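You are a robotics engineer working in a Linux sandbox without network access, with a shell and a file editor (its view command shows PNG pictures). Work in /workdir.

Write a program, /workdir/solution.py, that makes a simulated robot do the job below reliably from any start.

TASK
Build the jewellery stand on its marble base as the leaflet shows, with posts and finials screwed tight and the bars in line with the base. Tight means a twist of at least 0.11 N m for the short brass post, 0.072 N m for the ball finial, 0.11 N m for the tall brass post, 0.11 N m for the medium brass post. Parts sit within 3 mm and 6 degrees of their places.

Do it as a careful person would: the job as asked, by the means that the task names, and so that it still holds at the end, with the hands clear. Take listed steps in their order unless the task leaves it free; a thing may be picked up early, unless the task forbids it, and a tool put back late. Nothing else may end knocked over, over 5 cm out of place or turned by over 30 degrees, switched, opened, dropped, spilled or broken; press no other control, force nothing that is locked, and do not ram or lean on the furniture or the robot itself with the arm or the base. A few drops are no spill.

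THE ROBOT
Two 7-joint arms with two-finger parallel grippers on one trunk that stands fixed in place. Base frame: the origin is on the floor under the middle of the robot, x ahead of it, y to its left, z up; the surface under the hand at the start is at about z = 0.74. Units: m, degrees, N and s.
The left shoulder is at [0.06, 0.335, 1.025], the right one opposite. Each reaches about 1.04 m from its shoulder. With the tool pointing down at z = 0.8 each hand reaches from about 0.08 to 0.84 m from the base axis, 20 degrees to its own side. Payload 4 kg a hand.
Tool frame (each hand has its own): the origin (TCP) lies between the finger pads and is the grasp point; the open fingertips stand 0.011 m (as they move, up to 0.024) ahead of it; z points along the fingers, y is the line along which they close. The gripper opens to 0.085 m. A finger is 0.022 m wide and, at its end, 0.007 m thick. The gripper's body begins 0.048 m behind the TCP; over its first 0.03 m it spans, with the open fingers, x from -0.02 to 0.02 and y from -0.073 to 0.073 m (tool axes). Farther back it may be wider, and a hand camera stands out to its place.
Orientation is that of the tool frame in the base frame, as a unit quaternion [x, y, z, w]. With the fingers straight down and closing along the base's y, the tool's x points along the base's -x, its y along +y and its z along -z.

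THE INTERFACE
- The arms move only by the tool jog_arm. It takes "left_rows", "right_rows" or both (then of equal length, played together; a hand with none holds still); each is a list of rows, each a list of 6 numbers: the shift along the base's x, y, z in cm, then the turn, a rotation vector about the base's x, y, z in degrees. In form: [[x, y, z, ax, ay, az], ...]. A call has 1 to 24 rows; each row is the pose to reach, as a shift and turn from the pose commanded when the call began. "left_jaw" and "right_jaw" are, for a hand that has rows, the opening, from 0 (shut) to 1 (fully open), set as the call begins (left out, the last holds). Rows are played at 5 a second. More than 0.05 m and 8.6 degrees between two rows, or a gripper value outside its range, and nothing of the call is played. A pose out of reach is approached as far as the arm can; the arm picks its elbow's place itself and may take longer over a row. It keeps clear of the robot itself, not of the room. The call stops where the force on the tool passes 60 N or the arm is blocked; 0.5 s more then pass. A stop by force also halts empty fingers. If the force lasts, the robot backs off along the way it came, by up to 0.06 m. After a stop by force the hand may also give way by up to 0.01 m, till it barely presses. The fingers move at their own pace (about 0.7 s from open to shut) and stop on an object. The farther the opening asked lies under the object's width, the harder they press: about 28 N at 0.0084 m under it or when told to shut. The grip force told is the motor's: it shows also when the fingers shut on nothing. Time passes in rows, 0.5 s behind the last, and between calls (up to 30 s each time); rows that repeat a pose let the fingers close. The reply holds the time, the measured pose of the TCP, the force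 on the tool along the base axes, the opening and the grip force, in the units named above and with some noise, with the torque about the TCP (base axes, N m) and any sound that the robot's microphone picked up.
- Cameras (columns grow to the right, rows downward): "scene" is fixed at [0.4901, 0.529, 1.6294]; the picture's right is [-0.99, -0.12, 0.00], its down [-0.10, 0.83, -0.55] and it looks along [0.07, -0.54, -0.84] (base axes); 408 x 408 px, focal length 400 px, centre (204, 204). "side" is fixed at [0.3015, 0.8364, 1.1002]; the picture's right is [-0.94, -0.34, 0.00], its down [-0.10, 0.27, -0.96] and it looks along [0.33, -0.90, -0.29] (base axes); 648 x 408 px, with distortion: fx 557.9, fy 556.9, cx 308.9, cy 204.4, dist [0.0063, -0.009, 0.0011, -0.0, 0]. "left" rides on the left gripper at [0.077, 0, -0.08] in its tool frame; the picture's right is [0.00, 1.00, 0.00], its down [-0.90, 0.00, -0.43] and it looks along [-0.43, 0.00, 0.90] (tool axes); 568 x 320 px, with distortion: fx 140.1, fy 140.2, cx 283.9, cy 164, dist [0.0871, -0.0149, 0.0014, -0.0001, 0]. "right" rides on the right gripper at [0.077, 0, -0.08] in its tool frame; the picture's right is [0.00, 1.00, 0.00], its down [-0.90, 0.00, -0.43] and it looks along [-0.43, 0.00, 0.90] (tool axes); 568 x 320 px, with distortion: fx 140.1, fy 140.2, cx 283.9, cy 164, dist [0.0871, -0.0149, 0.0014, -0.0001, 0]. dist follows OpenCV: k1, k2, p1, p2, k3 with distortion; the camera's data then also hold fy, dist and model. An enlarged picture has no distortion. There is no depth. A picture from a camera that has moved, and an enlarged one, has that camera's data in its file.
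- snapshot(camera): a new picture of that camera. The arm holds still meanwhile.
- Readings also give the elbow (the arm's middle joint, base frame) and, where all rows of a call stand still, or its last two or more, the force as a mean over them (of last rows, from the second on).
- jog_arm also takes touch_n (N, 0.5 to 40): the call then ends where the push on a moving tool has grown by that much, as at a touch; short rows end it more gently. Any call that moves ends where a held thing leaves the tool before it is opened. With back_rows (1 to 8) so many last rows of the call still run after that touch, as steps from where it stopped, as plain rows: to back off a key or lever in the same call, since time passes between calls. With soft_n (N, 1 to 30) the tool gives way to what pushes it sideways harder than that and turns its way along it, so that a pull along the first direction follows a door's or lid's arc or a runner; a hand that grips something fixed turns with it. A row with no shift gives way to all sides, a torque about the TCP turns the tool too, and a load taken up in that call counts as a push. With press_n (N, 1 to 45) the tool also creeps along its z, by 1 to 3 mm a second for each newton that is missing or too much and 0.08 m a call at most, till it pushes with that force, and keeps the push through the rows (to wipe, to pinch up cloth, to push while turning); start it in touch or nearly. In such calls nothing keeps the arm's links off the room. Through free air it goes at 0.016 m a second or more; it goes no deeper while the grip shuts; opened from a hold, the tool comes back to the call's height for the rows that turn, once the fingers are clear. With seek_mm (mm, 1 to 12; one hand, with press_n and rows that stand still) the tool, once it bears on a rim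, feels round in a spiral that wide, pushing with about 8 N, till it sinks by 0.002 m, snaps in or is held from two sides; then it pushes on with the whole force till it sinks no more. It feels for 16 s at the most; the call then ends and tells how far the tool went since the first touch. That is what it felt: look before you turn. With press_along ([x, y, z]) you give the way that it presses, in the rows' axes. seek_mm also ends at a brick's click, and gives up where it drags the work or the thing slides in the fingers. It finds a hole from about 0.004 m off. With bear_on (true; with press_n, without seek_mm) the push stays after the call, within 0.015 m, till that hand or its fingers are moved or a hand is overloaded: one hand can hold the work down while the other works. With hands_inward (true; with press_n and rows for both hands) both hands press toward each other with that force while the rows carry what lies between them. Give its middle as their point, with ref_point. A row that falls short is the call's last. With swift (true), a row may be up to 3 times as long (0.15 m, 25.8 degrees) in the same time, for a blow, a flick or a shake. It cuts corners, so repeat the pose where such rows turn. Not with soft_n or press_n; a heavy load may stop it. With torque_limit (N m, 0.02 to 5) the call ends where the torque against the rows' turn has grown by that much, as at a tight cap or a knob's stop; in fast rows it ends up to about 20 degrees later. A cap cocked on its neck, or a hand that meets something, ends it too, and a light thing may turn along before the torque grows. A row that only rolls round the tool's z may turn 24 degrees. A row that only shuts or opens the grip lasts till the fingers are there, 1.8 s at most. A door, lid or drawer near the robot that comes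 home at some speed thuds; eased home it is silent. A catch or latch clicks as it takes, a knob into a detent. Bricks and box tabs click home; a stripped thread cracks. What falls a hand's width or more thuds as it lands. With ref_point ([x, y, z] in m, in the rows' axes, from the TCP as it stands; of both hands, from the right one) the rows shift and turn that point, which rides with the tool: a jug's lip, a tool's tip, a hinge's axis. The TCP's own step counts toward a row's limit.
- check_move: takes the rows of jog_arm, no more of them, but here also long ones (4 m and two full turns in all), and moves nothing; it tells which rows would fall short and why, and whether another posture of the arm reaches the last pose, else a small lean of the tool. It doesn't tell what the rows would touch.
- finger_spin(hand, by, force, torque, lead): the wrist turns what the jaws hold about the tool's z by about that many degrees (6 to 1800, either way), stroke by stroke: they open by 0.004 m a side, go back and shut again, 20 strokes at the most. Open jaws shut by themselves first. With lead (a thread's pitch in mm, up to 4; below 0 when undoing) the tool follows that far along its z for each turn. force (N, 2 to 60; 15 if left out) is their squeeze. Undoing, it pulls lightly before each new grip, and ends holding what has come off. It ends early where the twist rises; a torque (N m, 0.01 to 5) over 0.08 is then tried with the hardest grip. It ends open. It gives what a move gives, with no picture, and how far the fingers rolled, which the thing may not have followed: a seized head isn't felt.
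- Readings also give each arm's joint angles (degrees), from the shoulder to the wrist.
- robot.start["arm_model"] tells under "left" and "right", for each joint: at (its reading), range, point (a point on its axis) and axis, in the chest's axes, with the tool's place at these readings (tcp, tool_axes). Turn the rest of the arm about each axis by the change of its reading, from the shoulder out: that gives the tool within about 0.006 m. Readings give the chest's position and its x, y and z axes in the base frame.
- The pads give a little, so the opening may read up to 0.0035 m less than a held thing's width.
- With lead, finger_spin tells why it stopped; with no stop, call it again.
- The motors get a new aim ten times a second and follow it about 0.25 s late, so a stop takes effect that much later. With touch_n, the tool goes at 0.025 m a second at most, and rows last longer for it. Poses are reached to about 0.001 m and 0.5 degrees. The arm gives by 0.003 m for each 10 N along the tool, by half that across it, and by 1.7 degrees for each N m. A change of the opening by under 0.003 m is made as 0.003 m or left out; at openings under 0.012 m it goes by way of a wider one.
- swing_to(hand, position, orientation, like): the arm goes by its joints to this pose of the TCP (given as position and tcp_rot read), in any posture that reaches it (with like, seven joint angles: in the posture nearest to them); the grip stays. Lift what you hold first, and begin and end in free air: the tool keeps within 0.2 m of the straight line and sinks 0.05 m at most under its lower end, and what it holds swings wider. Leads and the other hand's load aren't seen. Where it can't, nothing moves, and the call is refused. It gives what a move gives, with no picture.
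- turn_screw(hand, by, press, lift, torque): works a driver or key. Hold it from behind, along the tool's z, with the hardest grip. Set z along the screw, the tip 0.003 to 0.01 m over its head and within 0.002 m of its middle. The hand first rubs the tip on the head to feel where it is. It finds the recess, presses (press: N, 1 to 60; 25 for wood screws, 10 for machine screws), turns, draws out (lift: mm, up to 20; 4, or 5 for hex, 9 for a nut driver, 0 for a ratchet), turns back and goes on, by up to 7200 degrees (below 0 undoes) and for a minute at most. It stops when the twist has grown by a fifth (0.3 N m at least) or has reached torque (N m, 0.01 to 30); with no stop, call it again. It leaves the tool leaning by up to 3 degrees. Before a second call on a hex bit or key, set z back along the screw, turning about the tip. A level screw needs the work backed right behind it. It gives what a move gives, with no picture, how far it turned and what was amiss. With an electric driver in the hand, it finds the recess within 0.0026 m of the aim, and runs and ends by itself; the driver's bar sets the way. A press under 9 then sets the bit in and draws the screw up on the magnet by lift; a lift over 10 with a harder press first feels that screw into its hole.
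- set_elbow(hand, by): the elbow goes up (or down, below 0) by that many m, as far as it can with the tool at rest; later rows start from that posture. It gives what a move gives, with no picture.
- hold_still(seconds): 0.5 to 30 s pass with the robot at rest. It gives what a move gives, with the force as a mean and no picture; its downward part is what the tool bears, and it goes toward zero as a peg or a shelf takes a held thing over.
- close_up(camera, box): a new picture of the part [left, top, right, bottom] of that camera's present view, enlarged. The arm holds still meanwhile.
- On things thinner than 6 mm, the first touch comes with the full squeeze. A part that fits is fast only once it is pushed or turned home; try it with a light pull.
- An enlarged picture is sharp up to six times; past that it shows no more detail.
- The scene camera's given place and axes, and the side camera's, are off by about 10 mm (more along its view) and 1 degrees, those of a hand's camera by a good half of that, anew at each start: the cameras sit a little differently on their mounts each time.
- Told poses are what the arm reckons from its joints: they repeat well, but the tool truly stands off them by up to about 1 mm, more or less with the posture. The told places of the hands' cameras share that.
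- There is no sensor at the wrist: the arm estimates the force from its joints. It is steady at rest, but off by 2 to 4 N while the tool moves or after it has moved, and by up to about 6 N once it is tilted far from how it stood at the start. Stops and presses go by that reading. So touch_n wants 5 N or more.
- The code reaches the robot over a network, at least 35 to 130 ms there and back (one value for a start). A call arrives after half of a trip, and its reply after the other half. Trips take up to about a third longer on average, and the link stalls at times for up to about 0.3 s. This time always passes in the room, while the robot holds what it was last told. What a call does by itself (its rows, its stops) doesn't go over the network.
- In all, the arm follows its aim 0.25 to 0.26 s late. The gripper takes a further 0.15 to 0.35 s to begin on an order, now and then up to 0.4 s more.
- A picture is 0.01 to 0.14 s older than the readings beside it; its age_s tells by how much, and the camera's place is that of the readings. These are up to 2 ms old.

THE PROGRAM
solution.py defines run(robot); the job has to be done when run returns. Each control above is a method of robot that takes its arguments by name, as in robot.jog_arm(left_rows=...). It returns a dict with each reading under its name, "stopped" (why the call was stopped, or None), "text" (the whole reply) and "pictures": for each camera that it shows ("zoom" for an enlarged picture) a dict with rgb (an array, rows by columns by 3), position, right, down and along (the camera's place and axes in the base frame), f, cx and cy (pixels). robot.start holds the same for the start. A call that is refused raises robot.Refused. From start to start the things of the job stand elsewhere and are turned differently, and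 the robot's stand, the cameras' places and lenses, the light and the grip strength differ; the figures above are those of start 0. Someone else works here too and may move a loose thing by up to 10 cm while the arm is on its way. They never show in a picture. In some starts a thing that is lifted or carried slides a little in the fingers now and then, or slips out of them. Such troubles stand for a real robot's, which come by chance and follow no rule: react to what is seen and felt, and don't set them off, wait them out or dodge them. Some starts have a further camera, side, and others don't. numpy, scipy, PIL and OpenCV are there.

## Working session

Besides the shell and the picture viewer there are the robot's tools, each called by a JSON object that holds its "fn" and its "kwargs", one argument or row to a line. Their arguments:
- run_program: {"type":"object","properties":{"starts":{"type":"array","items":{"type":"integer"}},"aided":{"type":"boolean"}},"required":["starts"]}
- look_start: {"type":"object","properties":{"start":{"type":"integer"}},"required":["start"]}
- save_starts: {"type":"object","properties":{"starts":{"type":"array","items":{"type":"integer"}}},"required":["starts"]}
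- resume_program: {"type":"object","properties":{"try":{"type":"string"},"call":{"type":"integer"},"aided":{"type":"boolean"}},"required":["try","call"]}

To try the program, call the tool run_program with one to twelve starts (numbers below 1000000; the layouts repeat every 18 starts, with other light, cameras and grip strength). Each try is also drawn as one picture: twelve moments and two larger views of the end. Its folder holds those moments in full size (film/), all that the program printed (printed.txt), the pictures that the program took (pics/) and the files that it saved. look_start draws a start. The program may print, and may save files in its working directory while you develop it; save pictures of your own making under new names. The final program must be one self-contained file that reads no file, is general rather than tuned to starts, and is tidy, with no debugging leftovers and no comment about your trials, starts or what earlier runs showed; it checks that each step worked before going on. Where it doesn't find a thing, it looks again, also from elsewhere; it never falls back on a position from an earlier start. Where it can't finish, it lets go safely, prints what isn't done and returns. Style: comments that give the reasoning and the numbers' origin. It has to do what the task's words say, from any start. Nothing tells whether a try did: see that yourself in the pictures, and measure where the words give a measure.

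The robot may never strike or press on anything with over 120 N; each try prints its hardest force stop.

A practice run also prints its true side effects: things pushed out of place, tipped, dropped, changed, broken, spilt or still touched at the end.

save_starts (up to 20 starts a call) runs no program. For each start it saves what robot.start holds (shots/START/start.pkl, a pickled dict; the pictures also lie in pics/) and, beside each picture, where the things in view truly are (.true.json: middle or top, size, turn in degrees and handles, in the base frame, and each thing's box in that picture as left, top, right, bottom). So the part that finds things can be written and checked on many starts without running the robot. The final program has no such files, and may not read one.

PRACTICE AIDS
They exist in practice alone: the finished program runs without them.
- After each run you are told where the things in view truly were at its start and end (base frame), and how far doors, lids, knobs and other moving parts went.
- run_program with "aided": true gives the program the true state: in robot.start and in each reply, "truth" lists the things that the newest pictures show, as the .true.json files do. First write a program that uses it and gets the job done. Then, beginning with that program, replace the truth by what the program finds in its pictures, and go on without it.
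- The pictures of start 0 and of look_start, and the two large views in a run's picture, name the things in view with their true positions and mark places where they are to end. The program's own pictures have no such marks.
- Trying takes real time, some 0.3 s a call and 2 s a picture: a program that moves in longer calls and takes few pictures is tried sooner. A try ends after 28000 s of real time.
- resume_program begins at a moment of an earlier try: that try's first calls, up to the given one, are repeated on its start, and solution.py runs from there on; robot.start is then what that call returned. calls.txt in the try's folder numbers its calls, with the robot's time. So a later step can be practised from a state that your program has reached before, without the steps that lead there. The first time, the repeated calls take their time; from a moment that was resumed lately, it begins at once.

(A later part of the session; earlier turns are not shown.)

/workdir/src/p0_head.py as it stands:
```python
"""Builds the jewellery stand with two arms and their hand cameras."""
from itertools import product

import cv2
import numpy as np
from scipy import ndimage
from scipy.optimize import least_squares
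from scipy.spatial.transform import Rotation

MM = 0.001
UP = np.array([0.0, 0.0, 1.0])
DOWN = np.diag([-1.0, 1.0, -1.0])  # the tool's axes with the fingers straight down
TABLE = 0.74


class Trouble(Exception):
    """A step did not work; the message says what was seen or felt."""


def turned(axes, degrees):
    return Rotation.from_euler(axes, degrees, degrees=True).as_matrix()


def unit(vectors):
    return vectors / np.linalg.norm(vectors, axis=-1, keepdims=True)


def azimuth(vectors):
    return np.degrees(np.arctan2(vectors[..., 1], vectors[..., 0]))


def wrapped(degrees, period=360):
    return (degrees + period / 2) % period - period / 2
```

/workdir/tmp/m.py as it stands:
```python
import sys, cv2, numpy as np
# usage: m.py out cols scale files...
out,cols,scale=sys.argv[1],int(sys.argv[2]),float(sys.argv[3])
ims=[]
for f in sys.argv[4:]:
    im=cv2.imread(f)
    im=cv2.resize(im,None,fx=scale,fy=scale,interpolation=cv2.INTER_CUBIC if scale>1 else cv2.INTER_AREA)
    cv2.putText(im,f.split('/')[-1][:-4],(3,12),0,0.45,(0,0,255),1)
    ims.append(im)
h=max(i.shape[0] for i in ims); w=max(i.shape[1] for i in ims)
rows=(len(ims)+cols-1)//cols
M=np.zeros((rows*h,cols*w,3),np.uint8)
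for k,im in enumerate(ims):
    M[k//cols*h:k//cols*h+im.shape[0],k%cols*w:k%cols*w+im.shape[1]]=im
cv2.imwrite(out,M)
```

{"fn": "run_program", "kwargs": {
  "starts": [0,1,2,3,4,5,6,7,8,9,10,11],
  "aided": true
}}

```text
start 0: the program crashed; ended at 12 s after 4 calls; force stops 0; side effects: none; picture: runs/017_start0/film.png
truly, at the start (base frame, m): brass collar middle [0.537, 0.35, 0.75], turned -90.0 degrees; walnut bar middle [0.508, -0.27, 0.761], turned -90.0 degrees; brass collar middle [0.537, 0.29, 0.75], turned -90.0 degrees; walnut bar middle [0.555, -0.27, 0.761], turned -90.0 degrees; brass collar middle [0.537, 0.23, 0.75], turned -90.0 degrees; walnut bar middle [0.602, -0.27, 0.761], turned -90.0 degrees; ring cone middle [0.654, -0.33, 0.773], turned -90.0 degrees; ring cone middle [0.654, -0.21, 0.773], turned -90.0 degrees; ring cone middle [0.67, -0.28, 0.773], turned -68.0 degrees; trinket pot middle [0.725, -0.315, 0.758], turned -90.0 degrees; trinket pot lid middle [0.725, -0.225, 0.758], turned -90.0 degrees; short brass post middle [0.702, 0.29, 0.785], turned -90.0 degrees; ball finial middle [0.617, 0.35, 0.757], turned -90.0 degrees; tall brass post middle [0.702, 0.23, 0.82], turned -90.0 degrees; ball finial middle [0.617, 0.29, 0.757], turned -90.0 degrees; medium brass post middle [0.702, 0.35, 0.803], turned -90.0 degrees
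truly, at the end (base frame, m): brass collar middle [0.537, 0.35, 0.75], turned -90.0 degrees; walnut bar middle [0.508, -0.27, 0.761], turned -90.0 degrees; brass collar middle [0.537, 0.29, 0.75], turned -90.0 degrees; walnut bar middle [0.555, -0.27, 0.761], turned -90.0 degrees; brass collar middle [0.537, 0.23, 0.75], turned -90.0 degrees; walnut bar middle [0.602, -0.27, 0.761], turned -90.0 degrees; ring cone middle [0.654, -0.33, 0.773], turned -90.0 degrees; ring cone middle [0.654, -0.21, 0.773], turned -90.0 degrees; ring cone middle [0.67, -0.28, 0.773], turned -68.0 degrees; trinket pot middle [0.725, -0.315, 0.758], turned -90.0 degrees; trinket pot lid middle [0.725, -0.225, 0.758], turned -90.0 degrees; short brass post middle [0.702, 0.29, 0.785], turned -90.0 degrees; ball finial middle [0.617, 0.35, 0.757], turned -90.0 degrees; tall brass post middle [0.702, 0.23, 0.82], turned -90.0 degrees; ball finial middle [0.617, 0.29, 0.757], turned -90.0 degrees; medium brass post middle [0.702, 0.35, 0.803], turned -90.0 degrees
{'position': array([0.3384, 0.1978, 1.168 ]), 'right': array([-0.0031,  1.    , -0.0004]), 'down': array([0.902 , 0.003 , 0.4318]), 'along': array([ 0.4318,  0.001 , -0.902 ]), 'f': 140.1, 'cx': 283.9, 'cy': 164.0, 'fy': 140.2, 'dist': array([ 0.0871, -0.0149,  0.0014, -0.0001,  0.    ]), 'model': 'radial', 'age_s': 0.034} [ 0.4158  0.1982  1.0881  0.2292 -0.1146 -0.0002] [  0.5036  -0.2041   1.0326 360.       0.       0.    ]
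Traceback (most recent call last):
  File "solution.py", line 73, in run
    h.go([x,y,.99,180,0,0]); h.zoom([x+.05,y,.74],2,'survey')
                             ~~~~~~^^^^^^^^^^^^^^^^^^^^^^^^^^
  File "solution.py", line 65, in zoom
    LOG.append(dict(pic=r['pictures']['zoom'],p=s.p,R=s.R,side=s.side,truth=r.get('truth'),tag=tag,w=r[s.side+'_grip_width']))
                                                                                                     ~^^^^^^^^^^^^^^^^^^^^^^
KeyError: 'left_grip_width'

start 1: the program crashed; ended at 12 s after 4 calls; force stops 0; side effects: none; picture: runs/017_start1/film.png
truly, at the start (base frame, m): brass collar middle [0.524, 0.343, 0.75], turned -94.0 degrees; walnut bar middle [0.508, -0.27, 0.761], turned -90.0 degrees; brass collar middle [0.521, 0.283, 0.75], turned -94.0 degrees; walnut bar middle [0.552, -0.323, 0.761], turned 81.0 degrees; brass collar middle [0.517, 0.223, 0.75], turned -94.0 degrees; walnut bar middle [0.602, -0.27, 0.761], turned -90.0 degrees; ring cone middle [0.657, -0.32, 0.773], turned 135.0 degrees; ring cone middle [0.654, -0.21, 0.773], turned -90.0 degrees; ring cone middle [0.654, -0.27, 0.773], turned -90.0 degrees; trinket pot middle [0.725, -0.315, 0.758], turned -90.0 degrees; trinket pot lid middle [0.739, -0.206, 0.758], turned -100.0 degrees; short brass post middle [0.685, 0.273, 0.785], turned -94.0 degrees; ball finial middle [0.604, 0.338, 0.757], turned -94.0 degrees; tall brass post middle [0.681, 0.213, 0.82], turned -94.0 degrees; ball finial middle [0.6, 0.278, 0.757], turned -94.0 degrees; medium brass post middle [0.689, 0.332, 0.803], turned -94.0 degrees
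truly, at the end (base frame, m): brass collar middle [0.524, 0.343, 0.75], turned -94.0 degrees; walnut bar middle [0.508, -0.27, 0.761], turned -90.0 degrees; brass collar middle [0.521, 0.283, 0.75], turned -94.0 degrees; walnut bar middle [0.552, -0.323, 0.761], turned 81.0 degrees; brass collar middle [0.517, 0.223, 0.75], turned -94.0 degrees; walnut bar middle [0.602, -0.27, 0.761], turned -90.0 degrees; ring cone middle [0.657, -0.32, 0.773], turned 135.0 degrees; ring cone middle [0.654, -0.21, 0.773], turned -90.0 degrees; ring cone middle [0.654, -0.27, 0.773], turned -90.0 degrees; trinket pot middle [0.725, -0.315, 0.758], turned -90.0 degrees; trinket pot lid middle [0.739, -0.206, 0.758], turned -100.0 degrees; short brass post middle [0.685, 0.273, 0.785], turned -94.0 degrees; ball finial middle [0.604, 0.338, 0.757], turned -94.0 degrees; tall brass post middle [0.681, 0.213, 0.82], turned -94.0 degrees; ball finial middle [0.6, 0.278, 0.757], turned -94.0 degrees; medium brass post middle [0.689, 0.332, 0.803], turned -94.0 degrees
{'position': array([0.3499, 0.1709, 1.1581]), 'right': array([0.0014, 1.    , 0.0002]), 'down': array([ 0.9031, -0.0013,  0.4295]), 'along': array([ 0.4295, -0.0004, -0.9031]), 'f': 140.1, 'cx': 283.9, 'cy': 164.0, 'fy': 140.2, 'dist': array([ 0.0871, -0.0149,  0.0014, -0.0001,  0.    ]), 'model': 'radial', 'age_s': 0.041} [0.4267 0.171  1.0783 0.     0.     0.    ] [  0.5189  -0.1602   0.9881 360.1146   0.       0.    ]
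Traceback (most recent call last):
  File "solution.py", line 73, in run
    h.go([x,y,.99,180,0,0]); h.zoom([x+.05,y,.74],2,'survey')
                             ~~~~~~^^^^^^^^^^^^^^^^^^^^^^^^^^
  File "solution.py", line 65, in zoom
    LOG.append(dict(pic=r['pictures']['zoom'],p=s.p,R=s.R,side=s.side,truth=r.get('truth'),tag=tag,w=r[s.side+'_grip_width']))
                                                                                                     ~^^^^^^^^^^^^^^^^^^^^^^
KeyError: 'left_grip_width'

start 2: the program crashed; ended at 12 s after 4 calls; force stops 0; side effects: none; picture: runs/017_start2/film.png
truly, at the start (base frame, m): brass collar middle [0.538, 0.347, 0.75], turned -91.0 degrees; walnut bar middle [0.508, -0.27, 0.761], turned -90.0 degrees; brass collar middle [0.537, 0.287, 0.75], turned -91.0 degrees; walnut bar middle [0.555, -0.27, 0.761], turned -90.0 degrees; brass collar middle [0.536, 0.227, 0.75], turned -91.0 degrees; walnut bar middle [0.602, -0.27, 0.761], turned -90.0 degrees; ring cone middle [0.654, -0.33, 0.773], turned -90.0 degrees; ring cone middle [0.654, -0.21, 0.773], turned -90.0 degrees; ring cone middle [0.749, -0.095, 0.749], turned -34.0 degrees; trinket pot middle [0.725, -0.315, 0.758], turned -90.0 degrees; trinket pot lid middle [0.725, -0.225, 0.758], turned -90.0 degrees; short brass post middle [0.702, 0.284, 0.785], turned -91.0 degrees; ball finial middle [0.618, 0.345, 0.757], turned -91.0 degrees; tall brass post middle [0.701, 0.224, 0.82], turned -91.0 degrees; ball finial middle [0.617, 0.285, 0.757], turned -91.0 degrees; medium brass post middle [0.703, 0.344, 0.803], turned -91.0 degrees
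truly, at the end (base frame, m): brass collar middle [0.538, 0.347, 0.75], turned -91.0 degrees; walnut bar middle [0.508, -0.27, 0.761], turned -90.0 degrees; brass collar middle [0.537, 0.287, 0.75], turned -91.0 degrees; walnut bar middle [0.555, -0.27, 0.761], turned -90.0 degrees; brass collar middle [0.536, 0.227, 0.75], turned -91.0 degrees; walnut bar middle [0.602, -0.27, 0.761], turned -90.0 degrees; ring cone middle [0.654, -0.33, 0.773], turned -90.0 degrees; ring cone middle [0.654, -0.21, 0.773], turned -90.0 degrees; ring cone middle [0.749, -0.095, 0.749], turned -34.0 degrees; trinket pot middle [0.725, -0.315, 0.758], turned -90.0 degrees; trinket pot lid middle [0.725, -0.225, 0.758], turned -90.0 degrees; short brass post middle [0.702, 0.284, 0.785], turned -91.0 degrees; ball finial middle [0.618, 0.345, 0.757], turned -91.0 degrees; tall brass post middle [0.701, 0.224, 0.82], turned -91.0 degrees; ball finial middle [0.617, 0.285, 0.757], turned -91.0 degrees; medium brass post middle [0.703, 0.344, 0.803], turned -91.0 degrees
{'position': array([0.3396, 0.195 , 1.153 ]), 'right': array([-0.0024,  1.    ,  0.0013]), 'down': array([0.9027, 0.0016, 0.4303]), 'along': array([ 0.4303,  0.0021, -0.9027]), 'f': 140.1, 'cx': 283.9, 'cy': 164.0, 'fy': 140.2, 'dist': array([ 0.0871, -0.0149,  0.0014, -0.0001,  0.    ]), 'model': 'radial', 'age_s': 0.057} [0.4164 0.1954 1.0732 0.     0.     0.    ] [  0.4997  -0.2141   1.005  360.1146   0.       0.    ]
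Traceback (most recent call last):
  File "solution.py", line 73, in run
    h.go([x,y,.99,180,0,0]); h.zoom([x+.05,y,.74],2,'survey')
                             ~~~~~~^^^^^^^^^^^^^^^^^^^^^^^^^^
  File "solution.py", line 65, in zoom
    LOG.append(dict(pic=r['pictures']['zoom'],p=s.p,R=s.R,side=s.side,truth=r.get('truth'),tag=tag,w=r[s.side+'_grip_width']))
                                                                                                     ~^^^^^^^^^^^^^^^^^^^^^^
KeyError: 'left_grip_width'

start 3: the program crashed; ended at 12 s after 4 calls; force stops 0; side effects: none; picture: runs/017_start3/film.png
truly, at the start (base frame, m): brass collar middle [0.577, 0.39, 0.75], turned -91.0 degrees; walnut bar middle [0.558, -0.22, 0.761], turned -90.0 degrees; brass collar middle [0.576, 0.33, 0.75], turned -91.0 degrees; walnut bar middle [0.605, -0.22, 0.761], turned -90.0 degrees; brass collar middle [0.574, 0.27, 0.75], turned -91.0 degrees; walnut bar middle [0.652, -0.22, 0.761], turned -90.0 degrees; ring cone middle [0.704, -0.28, 0.773], turned -90.0 degrees; ring cone middle [0.704, -0.16, 0.773], turned -90.0 degrees; ring cone middle [0.704, -0.22, 0.773], turned -90.0 degrees; trinket pot middle [0.775, -0.265, 0.758], turned -90.0 degrees; trinket pot lid middle [0.775, -0.175, 0.758], turned -90.0 degrees; short brass post middle [0.741, 0.327, 0.785], turned -91.0 degrees; ball finial middle [0.657, 0.389, 0.757], turned -91.0 degrees; tall brass post middle [0.739, 0.267, 0.82], turned -91.0 degrees; ball finial middle [0.656, 0.329, 0.757], turned -91.0 degrees; medium brass post middle [0.742, 0.387, 0.803], turned -91.0 degrees
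truly, at the end (base frame, m): brass collar middle [0.577, 0.39, 0.75], turned -91.0 degrees; walnut bar middle [0.558, -0.22, 0.761], turned -90.0 degrees; brass collar middle [0.576, 0.33, 0.75], turned -91.0 degrees; walnut bar middle [0.605, -0.22, 0.761], turned -90.0 degrees; brass collar middle [0.574, 0.27, 0.75], turned -91.0 degrees; walnut bar middle [0.652, -0.22, 0.761], turned -90.0 degrees; ring cone middle [0.704, -0.28, 0.773], turned -90.0 degrees; ring cone middle [0.704, -0.16, 0.773], turned -90.0 degrees; ring cone middle [0.704, -0.22, 0.773], turned -90.0 degrees; trinket pot middle [0.775, -0.265, 0.758], turned -90.0 degrees; trinket pot lid middle [0.775, -0.175, 0.758], turned -90.0 degrees; short brass post middle [0.741, 0.327, 0.785], turned -91.0 degrees; ball finial middle [0.657, 0.389, 0.757], turned -91.0 degrees; tall brass post middle [0.739, 0.267, 0.82], turned -91.0 degrees; ball finial middle [0.656, 0.329, 0.757], turned -91.0 degrees; medium brass post middle [0.742, 0.387, 0.803], turned -91.0 degrees
{'position': array([0.3993, 0.2623, 1.141 ]), 'right': array([-0.0021,  1.    ,  0.0007]), 'down': array([0.9026, 0.0016, 0.4304]), 'along': array([ 0.4304,  0.0015, -0.9026]), 'f': 140.1, 'cx': 283.9, 'cy': 164.0, 'fy': 140.2, 'dist': array([ 0.0871, -0.0149,  0.0014, -0.0001,  0.    ]), 'model': 'radial', 'age_s': 0.067} [ 0.4764  0.2632  1.0609  0.1146 -0.0001  0.1146] [  0.5019  -0.209    1.0432 359.9999  -0.1146   0.1146]
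Traceback (most recent call last):
  File "solution.py", line 73, in run
    h.go([x,y,.99,180,0,0]); h.zoom([x+.05,y,.74],2,'survey')
                             ~~~~~~^^^^^^^^^^^^^^^^^^^^^^^^^^
  File "solution.py", line 65, in zoom
    LOG.append(dict(pic=r['pictures']['zoom'],p=s.p,R=s.R,side=s.side,truth=r.get('truth'),tag=tag,w=r[s.side+'_grip_width']))
                                                                                                     ~^^^^^^^^^^^^^^^^^^^^^^
KeyError: 'left_grip_width'

start 4: the program crashed; ended at 12 s after 4 calls; force stops 0; side effects: none; picture: runs/017_start4/film.png
truly, at the start (base frame, m): brass collar middle [0.57, 0.3, 0.75], turned -90.0 degrees; walnut bar middle [0.558, -0.32, 0.761], turned -90.0 degrees; brass collar middle [0.57, 0.24, 0.75], turned -90.0 degrees; walnut bar middle [0.605, -0.32, 0.761], turned -90.0 degrees; brass collar middle [0.57, 0.18, 0.75], turned -90.0 degrees; walnut bar middle [0.652, -0.32, 0.761], turned -90.0 degrees; ring cone middle [0.704, -0.38, 0.773], turned -90.0 degrees; ring cone middle [0.704, -0.26, 0.773], turned -90.0 degrees; ring cone middle [0.704, -0.32, 0.773], turned -90.0 degrees; trinket pot middle [0.775, -0.365, 0.758], turned -90.0 degrees; trinket pot lid middle [0.775, -0.275, 0.758], turned -90.0 degrees; short brass post middle [0.735, 0.24, 0.785], turned -90.0 degrees; ball finial middle [0.65, 0.3, 0.757], turned -90.0 degrees; tall brass post middle [0.735, 0.18, 0.82], turned -90.0 degrees; ball finial middle [0.65, 0.24, 0.757], turned -90.0 degrees; medium brass post middle [0.735, 0.3, 0.803], turned -90.0 degrees
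truly, at the end (base frame, m): brass collar middle [0.57, 0.3, 0.75], turned -90.0 degrees; walnut bar middle [0.558, -0.32, 0.761], turned -90.0 degrees; brass collar middle [0.57, 0.24, 0.75], turned -90.0 degrees; walnut bar middle [0.605, -0.32, 0.761], turned -90.0 degrees; brass collar middle [0.57, 0.18, 0.75], turned -90.0 degrees; walnut bar middle [0.652, -0.32, 0.761], turned -90.0 degrees; ring cone middle [0.704, -0.38, 0.773], turned -90.0 degrees; ring cone middle [0.704, -0.26, 0.773], turned -90.0 degrees; ring cone middle [0.704, -0.32, 0.773], turned -90.0 degrees; trinket pot middle [0.775, -0.365, 0.758], turned -90.0 degrees; trinket pot lid middle [0.775, -0.275, 0.758], turned -90.0 degrees; short brass post middle [0.735, 0.24, 0.785], turned -90.0 degrees; ball finial middle [0.65, 0.3, 0.757], turned -90.0 degrees; tall brass post middle [0.735, 0.18, 0.82], turned -90.0 degrees; ball finial middle [0.65, 0.24, 0.757], turned -90.0 degrees; medium brass post middle [0.735, 0.3, 0.803], turned -90.0 degrees
{'position': array([0.3672, 0.1188, 1.1479]), 'right': array([-0.0006,  1.    , -0.0014]), 'down': array([0.9024, 0.0012, 0.4308]), 'along': array([ 0.4308, -0.0011, -0.9024]), 'f': 140.1, 'cx': 283.9, 'cy': 164.0, 'fy': 140.2, 'dist': array([ 0.0871, -0.0149,  0.0014, -0.0001,  0.    ]), 'model': 'radial', 'age_s': 0.03} [0.4443 0.119  1.068  0.1146 0.     0.    ] [  0.5007  -0.2109   1.0326 360.1146   0.       0.    ]
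Traceback (most recent call last):
  File "solution.py", line 73, in run
    h.go([x,y,.99,180,0,0]); h.zoom([x+.05,y,.74],2,'survey')
                             ~~~~~~^^^^^^^^^^^^^^^^^^^^^^^^^^
  File "solution.py", line 65, in zoom
    LOG.append(dict(pic=r['pictures']['zoom'],p=s.p,R=s.R,side=s.side,truth=r.get('truth'),tag=tag,w=r[s.side+'_grip_width']))
                                                                                                     ~^^^^^^^^^^^^^^^^^^^^^^
KeyError: 'left_grip_width'

start 5: the program crashed; ended at 13 s after 4 calls; force stops 0; side effects: none; picture: runs/017_start5/film.png
truly, at the start (base frame, m): brass collar middle [0.541, 0.357, 0.75], turned -93.0 degrees; walnut bar middle [0.508, -0.27, 0.761], turned -90.0 degrees; brass collar middle [0.538, 0.297, 0.75], turned -93.0 degrees; walnut bar middle [0.55, -0.315, 0.761], turned 79.0 degrees; brass collar middle [0.534, 0.237, 0.75], turned -93.0 degrees; walnut bar middle [0.602, -0.27, 0.761], turned -90.0 degrees; ring cone middle [0.654, -0.33, 0.773], turned -90.0 degrees; ring cone middle [0.654, -0.21, 0.773], turned -90.0 degrees; ring cone middle [0.654, -0.27, 0.773], turned -90.0 degrees; trinket pot middle [0.725, -0.315, 0.758], turned -90.0 degrees; trinket pot lid middle [0.713, -0.213, 0.758], turned 6.0 degrees; short brass post middle [0.702, 0.288, 0.785], turned -93.0 degrees; ball finial middle [0.621, 0.353, 0.757], turned -93.0 degrees; tall brass post middle [0.699, 0.228, 0.82], turned -93.0 degrees; ball finial middle [0.617, 0.293, 0.757], turned -93.0 degrees; medium brass post middle [0.706, 0.348, 0.803], turned -93.0 degrees
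truly, at the end (base frame, m): brass collar middle [0.541, 0.357, 0.75], turned -93.0 degrees; walnut bar middle [0.508, -0.27, 0.761], turned -90.0 degrees; brass collar middle [0.538, 0.297, 0.75], turned -93.0 degrees; walnut bar middle [0.55, -0.315, 0.761], turned 79.0 degrees; brass collar middle [0.534, 0.237, 0.75], turned -93.0 degrees; walnut bar middle [0.602, -0.27, 0.761], turned -90.0 degrees; ring cone middle [0.654, -0.33, 0.773], turned -90.0 degrees; ring cone middle [0.654, -0.21, 0.773], turned -90.0 degrees; ring cone middle [0.654, -0.27, 0.773], turned -90.0 degrees; trinket pot middle [0.725, -0.315, 0.758], turned -90.0 degrees; trinket pot lid middle [0.713, -0.213, 0.758], turned 6.0 degrees; short brass post middle [0.702, 0.288, 0.785], turned -93.0 degrees; ball finial middle [0.621, 0.353, 0.757], turned -93.0 degrees; tall brass post middle [0.699, 0.228, 0.82], turned -93.0 degrees; ball finial middle [0.617, 0.293, 0.757], turned -93.0 degrees; medium brass post middle [0.706, 0.348, 0.803], turned -93.0 degrees
{'position': array([0.4363, 0.1794, 1.1175]), 'right': array([-0.002 ,  1.    , -0.0009]), 'down': array([0.9013, 0.0022, 0.4333]), 'along': array([ 0.4333,  0.    , -0.9013]), 'f': 140.1, 'cx': 283.9, 'cy': 164.0, 'fy': 140.2, 'dist': array([ 0.0871, -0.0149,  0.0014, -0.0001,  0.    ]), 'model': 'radial', 'age_s': 0.048} [ 0.5133  0.1797  1.0377  0.     -0.2292  0.    ] [  0.5024  -0.2077   1.0444 360.      -0.1146   0.    ]
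Traceback (most recent call last):
  File "solution.py", line 73, in run
    h.go([x,y,.99,180,0,0]); h.zoom([x+.05,y,.74],2,'survey')
                             ~~~~~~^^^^^^^^^^^^^^^^^^^^^^^^^^
  File "solution.py", line 65, in zoom
    LOG.append(dict(pic=r['pictures']['zoom'],p=s.p,R=s.R,side=s.side,truth=r.get('truth'),tag=tag,w=r[s.side+'_grip_width']))
                                                                                                     ~^^^^^^^^^^^^^^^^^^^^^^
KeyError: 'left_grip_width'

start 6: the program crashed; ended at 12 s after 4 calls; force stops 0; side effects: none; picture: runs/017_start6/film.png
truly, at the start (base frame, m): brass collar middle [0.521, 0.237, 0.75], turned -89.0 degrees; walnut bar middle [0.508, -0.37, 0.761], turned -90.0 degrees; brass collar middle [0.522, 0.177, 0.75], turned -89.0 degrees; walnut bar middle [0.555, -0.37, 0.761], turned -90.0 degrees; brass collar middle [0.524, 0.117, 0.75], turned -89.0 degrees; walnut bar middle [0.602, -0.37, 0.761], turned -90.0 degrees; ring cone middle [0.654, -0.43, 0.773], turned -90.0 degrees; ring cone middle [0.654, -0.31, 0.773], turned -90.0 degrees; ring cone middle [0.654, -0.37, 0.773], turned -90.0 degrees; trinket pot middle [0.725, -0.415, 0.758], turned -90.0 degrees; trinket pot lid middle [0.725, -0.325, 0.758], turned -90.0 degrees; short brass post middle [0.687, 0.18, 0.785], turned -89.0 degrees; ball finial middle [0.601, 0.238, 0.757], turned -89.0 degrees; tall brass post middle [0.689, 0.12, 0.82], turned -89.0 degrees; ball finial middle [0.602, 0.179, 0.757], turned -89.0 degrees; medium brass post middle [0.686, 0.24, 0.803], turned -89.0 degrees
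truly, at the end (base frame, m): brass collar middle [0.521, 0.237, 0.75], turned -89.0 degrees; walnut bar middle [0.508, -0.37, 0.761], turned -90.0 degrees; brass collar middle [0.522, 0.177, 0.75], turned -89.0 degrees; walnut bar middle [0.555, -0.37, 0.761], turned -90.0 degrees; brass collar middle [0.524, 0.117, 0.75], turned -89.0 degrees; walnut bar middle [0.602, -0.37, 0.761], turned -90.0 degrees; ring cone middle [0.654, -0.43, 0.773], turned -90.0 degrees; ring cone middle [0.654, -0.31, 0.773], turned -90.0 degrees; ring cone middle [0.654, -0.37, 0.773], turned -90.0 degrees; trinket pot middle [0.725, -0.415, 0.758], turned -90.0 degrees; trinket pot lid middle [0.725, -0.325, 0.758], turned -90.0 degrees; short brass post middle [0.687, 0.18, 0.785], turned -89.0 degrees; ball finial middle [0.601, 0.238, 0.757], turned -89.0 degrees; tall brass post middle [0.689, 0.12, 0.82], turned -89.0 degrees; ball finial middle [0.602, 0.179, 0.757], turned -89.0 degrees; medium brass post middle [0.686, 0.24, 0.803], turned -89.0 degrees
{'position': array([0.3724, 0.0976, 1.1369]), 'right': array([-0.    ,  1.    , -0.0017]), 'down': array([0.9023, 0.0007, 0.431 ]), 'along': array([ 0.4311, -0.0015, -0.9023]), 'f': 140.1, 'cx': 283.9, 'cy': 164.0, 'fy': 140.2, 'dist': array([ 0.0871, -0.0149,  0.0014, -0.0001,  0.    ]), 'model': 'radial', 'age_s': 0.046} [ 0.4493  0.098   1.0571  0.      0.     -0.1146] [  0.4509  -0.3026   1.0892 360.2292  -0.1146  -0.0002]
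Traceback (most recent call last):
  File "solution.py", line 73, in run
    h.go([x,y,.99,180,0,0]); h.zoom([x+.05,y,.74],2,'survey')
                             ~~~~~~^^^^^^^^^^^^^^^^^^^^^^^^^^
  File "solution.py", line 65, in zoom
    LOG.append(dict(pic=r['pictures']['zoom'],p=s.p,R=s.R,side=s.side,truth=r.get('truth'),tag=tag,w=r[s.side+'_grip_width']))
                                                                                                     ~^^^^^^^^^^^^^^^^^^^^^^
KeyError: 'left_grip_width'

start 7: the program crashed; ended at 13 s after 4 calls; force stops 0; side effects: none; picture: runs/017_start7/film.png
truly, at the start (base frame, m): brass collar middle [0.532, 0.347, 0.75], turned -93.0 degrees; walnut bar middle [0.508, -0.27, 0.761], turned -90.0 degrees; brass collar middle [0.529, 0.287, 0.75], turned -93.0 degrees; walnut bar middle [0.555, -0.27, 0.761], turned -90.0 degrees; brass collar middle [0.526, 0.227, 0.75], turned -93.0 degrees; walnut bar middle [0.602, -0.27, 0.761], turned -90.0 degrees; ring cone middle [0.652, -0.312, 0.773], turned -2.0 degrees; ring cone middle [0.749, -0.091, 0.75], turned -109.0 degrees; ring cone middle [0.654, -0.27, 0.773], turned -90.0 degrees; trinket pot middle [0.732, -0.297, 0.758], turned 169.0 degrees; trinket pot lid middle [0.725, -0.225, 0.758], turned -90.0 degrees; short brass post middle [0.694, 0.278, 0.785], turned -93.0 degrees; ball finial middle [0.612, 0.342, 0.757], turned -93.0 degrees; tall brass post middle [0.691, 0.218, 0.82], turned -93.0 degrees; ball finial middle [0.609, 0.282, 0.757], turned -93.0 degrees; medium brass post middle [0.697, 0.338, 0.803], turned -93.0 degrees
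truly, at the end (base frame, m): brass collar middle [0.532, 0.347, 0.75], turned -93.0 degrees; walnut bar middle [0.508, -0.27, 0.761], turned -90.0 degrees; brass collar middle [0.529, 0.287, 0.75], turned -93.0 degrees; walnut bar middle [0.555, -0.27, 0.761], turned -90.0 degrees; brass collar middle [0.526, 0.227, 0.75], turned -93.0 degrees; walnut bar middle [0.602, -0.27, 0.761], turned -90.0 degrees; ring cone middle [0.652, -0.312, 0.773], turned -2.0 degrees; ring cone middle [0.749, -0.091, 0.75], turned -109.0 degrees; ring cone middle [0.654, -0.27, 0.773], turned -90.0 degrees; trinket pot middle [0.732, -0.297, 0.758], turned 169.0 degrees; trinket pot lid middle [0.725, -0.225, 0.758], turned -90.0 degrees; short brass post middle [0.694, 0.278, 0.785], turned -93.0 degrees; ball finial middle [0.612, 0.342, 0.757], turned -93.0 degrees; tall brass post middle [0.691, 0.218, 0.82], turned -93.0 degrees; ball finial middle [0.609, 0.282, 0.757], turned -93.0 degrees; medium brass post middle [0.697, 0.338, 0.803], turned -93.0 degrees
{'position': array([0.3515, 0.1663, 1.1526]), 'right': array([-0.0006,  1.    , -0.0006]), 'down': array([0.9024, 0.0008, 0.431 ]), 'along': array([ 0.431 , -0.0002, -0.9024]), 'f': 140.1, 'cx': 283.9, 'cy': 164.0, 'fy': 140.2, 'dist': array([ 0.0871, -0.0149,  0.0014, -0.0001,  0.    ]), 'model': 'radial', 'age_s': 0.025} [ 0.4285  0.1659  1.0726  0.1146  0.0001 -0.1146] [  0.507   -0.196    1.0541 360.1146  -0.1146  -0.0001]
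Traceback (most recent call last):
  File "solution.py", line 73, in run
    h.go([x,y,.99,180,0,0]); h.zoom([x+.05,y,.74],2,'survey')
                             ~~~~~~^^^^^^^^^^^^^^^^^^^^^^^^^^
  File "solution.py", line 65, in zoom
    LOG.append(dict(pic=r['pictures']['zoom'],p=s.p,R=s.R,side=s.side,truth=r.get('truth'),tag=tag,w=r[s.side+'_grip_width']))
                                                                                                     ~^^^^^^^^^^^^^^^^^^^^^^
KeyError: 'left_grip_width'

start 8: the program crashed; ended at 12 s after 4 calls; force stops 0; side effects: none; picture: runs/017_start8/film.png
truly, at the start (base frame, m): brass collar middle [0.523, 0.336, 0.75], turned -94.0 degrees; walnut bar middle [0.508, -0.27, 0.761], turned -90.0 degrees; brass collar middle [0.518, 0.276, 0.75], turned -94.0 degrees; walnut bar middle [0.555, -0.27, 0.761], turned -90.0 degrees; brass collar middle [0.513, 0.216, 0.75], turned -94.0 degrees; walnut bar middle [0.602, -0.27, 0.761], turned -90.0 degrees; ring cone middle [0.654, -0.33, 0.773], turned -90.0 degrees; ring cone middle [0.654, -0.21, 0.773], turned -90.0 degrees; ring cone middle [0.654, -0.27, 0.773], turned -90.0 degrees; trinket pot middle [0.725, -0.315, 0.758], turned -90.0 degrees; trinket pot lid middle [0.725, -0.225, 0.758], turned -90.0 degrees; short brass post middle [0.682, 0.263, 0.785], turned -94.0 degrees; ball finial middle [0.602, 0.33, 0.757], turned -94.0 degrees; tall brass post middle [0.678, 0.203, 0.82], turned -94.0 degrees; ball finial middle [0.598, 0.27, 0.757], turned -94.0 degrees; medium brass post middle [0.687, 0.323, 0.803], turned -94.0 degrees
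truly, at the end (base frame, m): brass collar middle [0.523, 0.336, 0.75], turned -94.0 degrees; walnut bar middle [0.508, -0.27, 0.761], turned -90.0 degrees; brass collar middle [0.518, 0.276, 0.75], turned -94.0 degrees; walnut bar middle [0.555, -0.27, 0.761], turned -90.0 degrees; brass collar middle [0.513, 0.216, 0.75], turned -94.0 degrees; walnut bar middle [0.602, -0.27, 0.761], turned -90.0 degrees; ring cone middle [0.654, -0.33, 0.773], turned -90.0 degrees; ring cone middle [0.654, -0.21, 0.773], turned -90.0 degrees; ring cone middle [0.654, -0.27, 0.773], turned -90.0 degrees; trinket pot middle [0.725, -0.315, 0.758], turned -90.0 degrees; trinket pot lid middle [0.725, -0.225, 0.758], turned -90.0 degrees; short brass post middle [0.682, 0.263, 0.785], turned -94.0 degrees; ball finial middle [0.602, 0.33, 0.757], turned -94.0 degrees; tall brass post middle [0.678, 0.203, 0.82], turned -94.0 degrees; ball finial middle [0.598, 0.27, 0.757], turned -94.0 degrees; medium brass post middle [0.687, 0.323, 0.803], turned -94.0 degrees
{'position': array([0.4269, 0.2039, 1.0991]), 'right': array([-0.0001,  1.    ,  0.0004]), 'down': array([ 0.9023, -0.0001,  0.4312]), 'along': array([ 0.4312,  0.0005, -0.9023]), 'f': 140.1, 'cx': 283.9, 'cy': 164.0, 'fy': 140.2, 'dist': array([ 0.0871, -0.0149,  0.0014, -0.0001,  0.    ]), 'model': 'radial', 'age_s': 0.044} [0.5037 0.2041 1.0194 0.     0.     0.    ] [  0.5185  -0.1624   1.0245 360.       0.       0.    ]
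Traceback (most recent call last):
  File "solution.py", line 73, in run
    h.go([x,y,.99,180,0,0]); h.zoom([x+.05,y,.74],2,'survey')
                             ~~~~~~^^^^^^^^^^^^^^^^^^^^^^^^^^
  File "solution.py", line 65, in zoom
    LOG.append(dict(pic=r['pictures']['zoom'],p=s.p,R=s.R,side=s.side,truth=r.get('truth'),tag=tag,w=r[s.side+'_grip_width']))
                                                                                                     ~^^^^^^^^^^^^^^^^^^^^^^
KeyError: 'left_grip_width'

start 9: the program crashed; ended at 12 s after 4 calls; force stops 0; side effects: none; picture: runs/017_start9/film.png
truly, at the start (base frame, m): brass collar middle [0.58, 0.4, 0.75], turned -96.0 degrees; walnut bar middle [0.558, -0.22, 0.761], turned -90.0 degrees; brass collar middle [0.573, 0.34, 0.75], turned -96.0 degrees; walnut bar middle [0.605, -0.22, 0.761], turned -90.0 degrees; brass collar middle [0.567, 0.281, 0.75], turned -96.0 degrees; walnut bar middle [0.652, -0.22, 0.761], turned -90.0 degrees; ring cone middle [0.705, -0.265, 0.773], turned -93.0 degrees; ring cone middle [0.704, -0.16, 0.773], turned -90.0 degrees; ring cone middle [0.704, -0.22, 0.773], turned -90.0 degrees; trinket pot middle [0.777, -0.253, 0.758], turned 138.0 degrees; trinket pot lid middle [0.775, -0.175, 0.758], turned -90.0 degrees; short brass post middle [0.737, 0.323, 0.785], turned -96.0 degrees; ball finial middle [0.659, 0.392, 0.757], turned -96.0 degrees; tall brass post middle [0.731, 0.263, 0.82], turned -96.0 degrees; ball finial middle [0.653, 0.332, 0.757], turned -96.0 degrees; medium brass post middle [0.744, 0.383, 0.803], turned -96.0 degrees
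truly, at the end (base frame, m): brass collar middle [0.58, 0.4, 0.75], turned -96.0 degrees; walnut bar middle [0.558, -0.22, 0.761], turned -90.0 degrees; brass collar middle [0.573, 0.34, 0.75], turned -96.0 degrees; walnut bar middle [0.605, -0.22, 0.761], turned -90.0 degrees; brass collar middle [0.567, 0.281, 0.75], turned -96.0 degrees; walnut bar middle [0.652, -0.22, 0.761], turned -90.0 degrees; ring cone middle [0.705, -0.265, 0.773], turned -93.0 degrees; ring cone middle [0.704, -0.16, 0.773], turned -90.0 degrees; ring cone middle [0.704, -0.22, 0.773], turned -90.0 degrees; trinket pot middle [0.777, -0.253, 0.758], turned 138.0 degrees; trinket pot lid middle [0.775, -0.175, 0.758], turned -90.0 degrees; short brass post middle [0.737, 0.323, 0.785], turned -96.0 degrees; ball finial middle [0.659, 0.392, 0.757], turned -96.0 degrees; tall brass post middle [0.731, 0.263, 0.82], turned -96.0 degrees; ball finial middle [0.653, 0.332, 0.757], turned -96.0 degrees; medium brass post middle [0.744, 0.383, 0.803], turned -96.0 degrees
{'position': array([0.4323, 0.2903, 1.1182]), 'right': array([ 0.0002,  1.    , -0.001 ]), 'down': array([0.9021, 0.0003, 0.4315]), 'along': array([ 0.4315, -0.001 , -0.9021]), 'f': 140.1, 'cx': 283.9, 'cy': 164.0, 'fy': 140.2, 'dist': array([ 0.0871, -0.0149,  0.0014, -0.0001,  0.    ]), 'model': 'radial', 'age_s': 0.047} [0.5092 0.29   1.0383 0.     0.     0.    ] [  0.508   -0.1939   1.0362 359.8854   0.       0.    ]
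Traceback (most recent call last):
  File "solution.py", line 73, in run
    h.go([x,y,.99,180,0,0]); h.zoom([x+.05,y,.74],2,'survey')
                             ~~~~~~^^^^^^^^^^^^^^^^^^^^^^^^^^
  File "solution.py", line 65, in zoom
    LOG.append(dict(pic=r['pictures']['zoom'],p=s.p,R=s.R,side=s.side,truth=r.get('truth'),tag=tag,w=r[s.side+'_grip_width']))
                                                                                                     ~^^^^^^^^^^^^^^^^^^^^^^
KeyError: 'left_grip_width'

start 10: the program crashed; ended at 13 s after 4 calls; force stops 0; side effects: none; picture: runs/017_start10/film.png
truly, at the start (base frame, m): brass collar middle [0.591, 0.254, 0.75], turned -99.0 degrees; walnut bar middle [0.558, -0.37, 0.761], turned -90.0 degrees; brass collar middle [0.581, 0.195, 0.75], turned -99.0 degrees; walnut bar middle [0.605, -0.37, 0.761], turned -90.0 degrees; brass collar middle [0.572, 0.136, 0.75], turned -99.0 degrees; walnut bar middle [0.652, -0.37, 0.761], turned -90.0 degrees; ring cone middle [0.704, -0.43, 0.773], turned -90.0 degrees; ring cone middle [0.704, -0.31, 0.773], turned -90.0 degrees; ring cone middle [0.704, -0.37, 0.773], turned -90.0 degrees; trinket pot middle [0.775, -0.391, 0.758], turned 176.0 degrees; trinket pot lid middle [0.766, -0.298, 0.758], turned 12.0 degrees; short brass post middle [0.744, 0.169, 0.785], turned -99.0 degrees; ball finial middle [0.67, 0.241, 0.757], turned -99.0 degrees; tall brass post middle [0.735, 0.109, 0.82], turned -99.0 degrees; ball finial middle [0.66, 0.182, 0.757], turned -99.0 degrees; medium brass post middle [0.754, 0.228, 0.803], turned -99.0 degrees
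truly, at the end (base frame, m): brass collar middle [0.591, 0.254, 0.75], turned -99.0 degrees; walnut bar middle [0.558, -0.37, 0.761], turned -90.0 degrees; brass collar middle [0.581, 0.195, 0.75], turned -99.0 degrees; walnut bar middle [0.605, -0.37, 0.761], turned -90.0 degrees; brass collar middle [0.572, 0.136, 0.75], turned -99.0 degrees; walnut bar middle [0.652, -0.37, 0.761], turned -90.0 degrees; ring cone middle [0.704, -0.43, 0.773], turned -90.0 degrees; ring cone middle [0.704, -0.31, 0.773], turned -90.0 degrees; ring cone middle [0.704, -0.37, 0.773], turned -90.0 degrees; trinket pot middle [0.775, -0.391, 0.758], turned 176.0 degrees; trinket pot lid middle [0.766, -0.298, 0.758], turned 12.0 degrees; short brass post middle [0.744, 0.169, 0.785], turned -99.0 degrees; ball finial middle [0.67, 0.241, 0.757], turned -99.0 degrees; tall brass post middle [0.735, 0.109, 0.82], turned -99.0 degrees; ball finial middle [0.66, 0.182, 0.757], turned -99.0 degrees; medium brass post middle [0.754, 0.228, 0.803], turned -99.0 degrees
{'position': array([0.3594, 0.1405, 1.1548]), 'right': array([-0.0015,  1.    , -0.0003]), 'down': array([0.9024, 0.0015, 0.4309]), 'along': array([ 0.4309,  0.0005, -0.9024]), 'f': 140.1, 'cx': 283.9, 'cy': 164.0, 'fy': 140.2, 'dist': array([ 0.0871, -0.0149,  0.0014, -0.0001,  0.    ]), 'model': 'radial', 'age_s': 0.025} [0.438  0.1405 1.0759 0.     0.     0.    ] [ 0.3608 -0.693   1.0122 -0.1146  0.1146 -0.0001]
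Traceback (most recent call last):
  File "solution.py", line 73, in run
    h.go([x,y,.99,180,0,0]); h.zoom([x+.05,y,.74],2,'survey')
                             ~~~~~~^^^^^^^^^^^^^^^^^^^^^^^^^^
  File "solution.py", line 65, in zoom
    LOG.append(dict(pic=r['pictures']['zoom'],p=s.p,R=s.R,side=s.side,truth=r.get('truth'),tag=tag,w=r[s.side+'_grip_width']))
                                                                                                     ~^^^^^^^^^^^^^^^^^^^^^^
KeyError: 'left_grip_width'

start 11: the program crashed; ended at 13 s after 4 calls; force stops 0; side effects: none; picture: runs/017_start11/film.png
truly, at the start (base frame, m): brass collar middle [0.544, 0.459, 0.75], turned -94.0 degrees; walnut bar middle [0.508, -0.17, 0.761], turned -90.0 degrees; brass collar middle [0.54, 0.399, 0.75], turned -94.0 degrees; walnut bar middle [0.555, -0.17, 0.761], turned -90.0 degrees; brass collar middle [0.536, 0.339, 0.75], turned -94.0 degrees; walnut bar middle [0.602, -0.17, 0.761], turned -90.0 degrees; ring cone middle [0.654, -0.23, 0.773], turned -90.0 degrees; ring cone middle [0.654, -0.11, 0.773], turned -90.0 degrees; ring cone middle [0.669, -0.18, 0.773], turned -146.0 degrees; trinket pot middle [0.733, -0.223, 0.758], turned -118.0 degrees; trinket pot lid middle [0.725, -0.125, 0.758], turned -90.0 degrees; short brass post middle [0.704, 0.388, 0.785], turned -94.0 degrees; ball finial middle [0.624, 0.453, 0.757], turned -94.0 degrees; tall brass post middle [0.7, 0.328, 0.82], turned -94.0 degrees; ball finial middle [0.619, 0.393, 0.757], turned -94.0 degrees; medium brass post middle [0.708, 0.448, 0.803], turned -94.0 degrees
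truly, at the end (base frame, m): brass collar middle [0.544, 0.459, 0.75], turned -94.0 degrees; walnut bar middle [0.508, -0.17, 0.761], turned -90.0 degrees; brass collar middle [0.54, 0.399, 0.75], turned -94.0 degrees; walnut bar middle [0.555, -0.17, 0.761], turned -90.0 degrees; brass collar middle [0.536, 0.339, 0.75], turned -94.0 degrees; walnut bar middle [0.602, -0.17, 0.761], turned -90.0 degrees; ring cone middle [0.654, -0.23, 0.773], turned -90.0 degrees; ring cone middle [0.654, -0.11, 0.773], turned -90.0 degrees; ring cone middle [0.669, -0.18, 0.773], turned -146.0 degrees; trinket pot middle [0.733, -0.223, 0.758], turned -118.0 degrees; trinket pot lid middle [0.725, -0.125, 0.758], turned -90.0 degrees; short brass post middle [0.704, 0.388, 0.785], turned -94.0 degrees; ball finial middle [0.624, 0.453, 0.757], turned -94.0 degrees; tall brass post middle [0.7, 0.328, 0.82], turned -94.0 degrees; ball finial middle [0.619, 0.393, 0.757], turned -94.0 degrees; medium brass post middle [0.708, 0.448, 0.803], turned -94.0 degrees
{'position': array([0.374 , 0.3026, 1.1705]), 'right': array([-0.0009,  1.    , -0.0012]), 'down': array([0.9036, 0.0013, 0.4283]), 'along': array([ 0.4283, -0.0007, -0.9036]), 'f': 140.1, 'cx': 283.9, 'cy': 164.0, 'fy': 140.2, 'dist': array([ 0.0871, -0.0149,  0.0014, -0.0001,  0.    ]), 'model': 'radial', 'age_s': 0.126} [ 0.4509  0.3028  1.0904 -0.0001  0.1146 -0.1146] [  0.5276  -0.1309   1.0307 360.1146  -0.0001   0.1146]
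Traceback (most recent call last):
  File "solution.py", line 73, in run
    h.go([x,y,.99,180,0,0]); h.zoom([x+.05,y,.74],2,'survey')
                             ~~~~~~^^^^^^^^^^^^^^^^^^^^^^^^^^
  File "solution.py", line 65, in zoom
    LOG.append(dict(pic=r['pictures']['zoom'],p=s.p,R=s.R,side=s.side,truth=r.get('truth'),tag=tag,w=r[s.side+'_grip_width']))
                                                                                                     ~^^^^^^^^^^^^^^^^^^^^^^
KeyError: 'left_grip_width'
```

```bash
cd /workdir && ls -l --time-style=full-iso runs/017_start*/printed.txt runs/017_start*/pics/* | awk '{print $7,$9}' | sort | head -40; rm -rf runs/017_*; sed -i "s/w=r\[s.side+'_grip_width'\]))/w=s.r[s.side+'_grip_width']))/; s/    print({k:v for k,v in L.pic0.items().*//" dev/d1.py; cat src/p0_head.py dev/d1.py > solution.py
```

```text
00:00:00.000000000 runs/017_start0/pics/000_left.json
00:00:00.000000000 runs/017_start0/pics/000_left.png
00:00:00.000000000 runs/017_start0/pics/000_right.json
00:00:00.000000000 runs/017_start0/pics/000_right.png
00:00:00.000000000 runs/017_start0/pics/000_scene.json
00:00:00.000000000 runs/017_start0/pics/000_scene.png
00:00:00.000000000 runs/017_start0/pics/000_side.json
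00:00:00.000000000 runs/017_start0/pics/000_side.png
00:00:00.000000000 runs/017_start0/pics/006_zoom.json
00:00:00.000000000 runs/017_start0/pics/006_zoom.png
00:00:00.000000000 runs/017_start1/pics/000_left.json
00:00:00.000000000 runs/017_start1/pics/000_left.png
00:00:00.000000000 runs/017_start1/pics/000_right.json
00:00:00.000000000 runs/017_start1/pics/000_right.png
00:00:00.000000000 runs/017_start1/pics/000_scene.json
00:00:00.000000000 runs/017_start1/pics/000_scene.png
00:00:00.000000000 runs/017_start1/pics/000_side.json
00:00:00.000000000 runs/017_start1/pics/000_side.png
00:00:00.000000000 runs/017_start1/pics/006_zoom.json
00:00:00.000000000 runs/017_start1/pics/006_zoom.png
00:00:00.000000000 runs/017_start10/pics/000_left.json
00:00:00.000000000 runs/017_start10/pics/000_left.png
00:00:00.000000000 runs/017_start10/pics/000_right.json
00:00:00.000000000 runs/017_start10/pics/000_right.png
00:00:00.000000000 runs/017_start10/pics/000_scene.json
00:00:00.000000000 runs/017_start10/pics/000_scene.png
00:00:00.000000000 runs/017_start10/pics/000_side.json
00:00:00.000000000 runs/017_start10/pics/000_side.png
00:00:00.000000000 runs/017_start10/pics/006_zoom.json
00:00:00.000000000 runs/017_start10/pics/006_zoom.png
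00:00:00.000000000 runs/017_start11/pics/000_left.json
00:00:00.000000000 runs/017_start11/pics/000_left.png
00:00:00.000000000 runs/017_start11/pics/000_right.json
00:00:00.000000000 runs/017_start11/pics/000_right.png
00:00:00.000000000 runs/017_start11/pics/000_scene.json
00:00:00.000000000 runs/017_start11/pics/000_scene.png
00:00:00.000000000 runs/017_start11/pics/000_side.json
00:00:00.000000000 runs/017_start11/pics/000_side.png
00:00:00.000000000 runs/017_start11/pics/006_zoom.json
00:00:00.000000000 runs/017_start11/pics/006_zoom.png
```

{"fn": "run_program", "kwargs": {
  "starts": [2],
  "aided": true
}}

```text
start 2: the program ran to its end; ended at 79 s after 58 calls; force stops 0; side effects: none; picture: runs/018_start2/film.png
truly, at the start (base frame, m): brass collar middle [0.538, 0.347, 0.75], turned -91.0 degrees; walnut bar middle [0.508, -0.27, 0.761], turned -90.0 degrees; brass collar middle [0.537, 0.287, 0.75], turned -91.0 degrees; walnut bar middle [0.555, -0.27, 0.761], turned -90.0 degrees; brass collar middle [0.536, 0.227, 0.75], turned -91.0 degrees; walnut bar middle [0.602, -0.27, 0.761], turned -90.0 degrees; ring cone middle [0.654, -0.33, 0.773], turned -90.0 degrees; ring cone middle [0.654, -0.21, 0.773], turned -90.0 degrees; ring cone middle [0.749, -0.095, 0.749], turned -34.0 degrees; trinket pot middle [0.725, -0.315, 0.758], turned -90.0 degrees; trinket pot lid middle [0.725, -0.225, 0.758], turned -90.0 degrees; short brass post middle [0.702, 0.284, 0.785], turned -91.0 degrees; ball finial middle [0.618, 0.345, 0.757], turned -91.0 degrees; tall brass post middle [0.701, 0.224, 0.82], turned -91.0 degrees; ball finial middle [0.617, 0.285, 0.757], turned -91.0 degrees; medium brass post middle [0.703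, 0.344, 0.803], turned -91.0 degrees
truly, at the end (base frame, m): brass collar middle [0.538, 0.347, 0.75], turned -91.0 degrees; walnut bar middle [0.508, -0.27, 0.761], turned -90.0 degrees; brass collar middle [0.537, 0.287, 0.75], turned -91.0 degrees; walnut bar middle [0.555, -0.27, 0.761], turned -90.0 degrees; brass collar middle [0.536, 0.227, 0.75], turned -91.0 degrees; walnut bar middle [0.602, -0.27, 0.761], turned -90.0 degrees; ring cone middle [0.654, -0.33, 0.773], turned -90.0 degrees; ring cone middle [0.654, -0.21, 0.773], turned -90.0 degrees; ring cone middle [0.749, -0.095, 0.749], turned -34.0 degrees; trinket pot middle [0.725, -0.315, 0.758], turned -90.0 degrees; trinket pot lid middle [0.725, -0.225, 0.758], turned -90.0 degrees; short brass post middle [0.702, 0.284, 0.785], turned -91.0 degrees; ball finial middle [0.618, 0.345, 0.757], turned -91.0 degrees; tall brass post middle [0.701, 0.224, 0.82], turned -91.0 degrees; ball finial middle [0.617, 0.285, 0.757], turned -91.0 degrees; medium brass post middle [0.703, 0.344, 0.803], turned -91.0 degrees
[0.576 0.01  0.76 ]
short left [  0.6127   0.0293   0.9013 151.087  -20.       0.    ] [-0.0059  0.0038  0.0051  0.0214  3.0981 -0.1592]
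short right [  0.6121  -0.0084   0.902  210.5867 -20.       0.    ] [-0.0093 -0.0055  0.006  -0.0774  4.6865  0.2334]
t 78.9
```

```bash
cd /workdir && python3 tmp/m.py tmp/a.png 3 1 $(ls runs/018_start2/pics/*zoom.png | sed -n '1,6p;14,19p') && python3 tmp/m.py tmp/b.png 4 0.7 $(ls runs/018_start2/pics/*zoom.png | sed -n '7,13p;20,26p')
```

```text
(no output)
```

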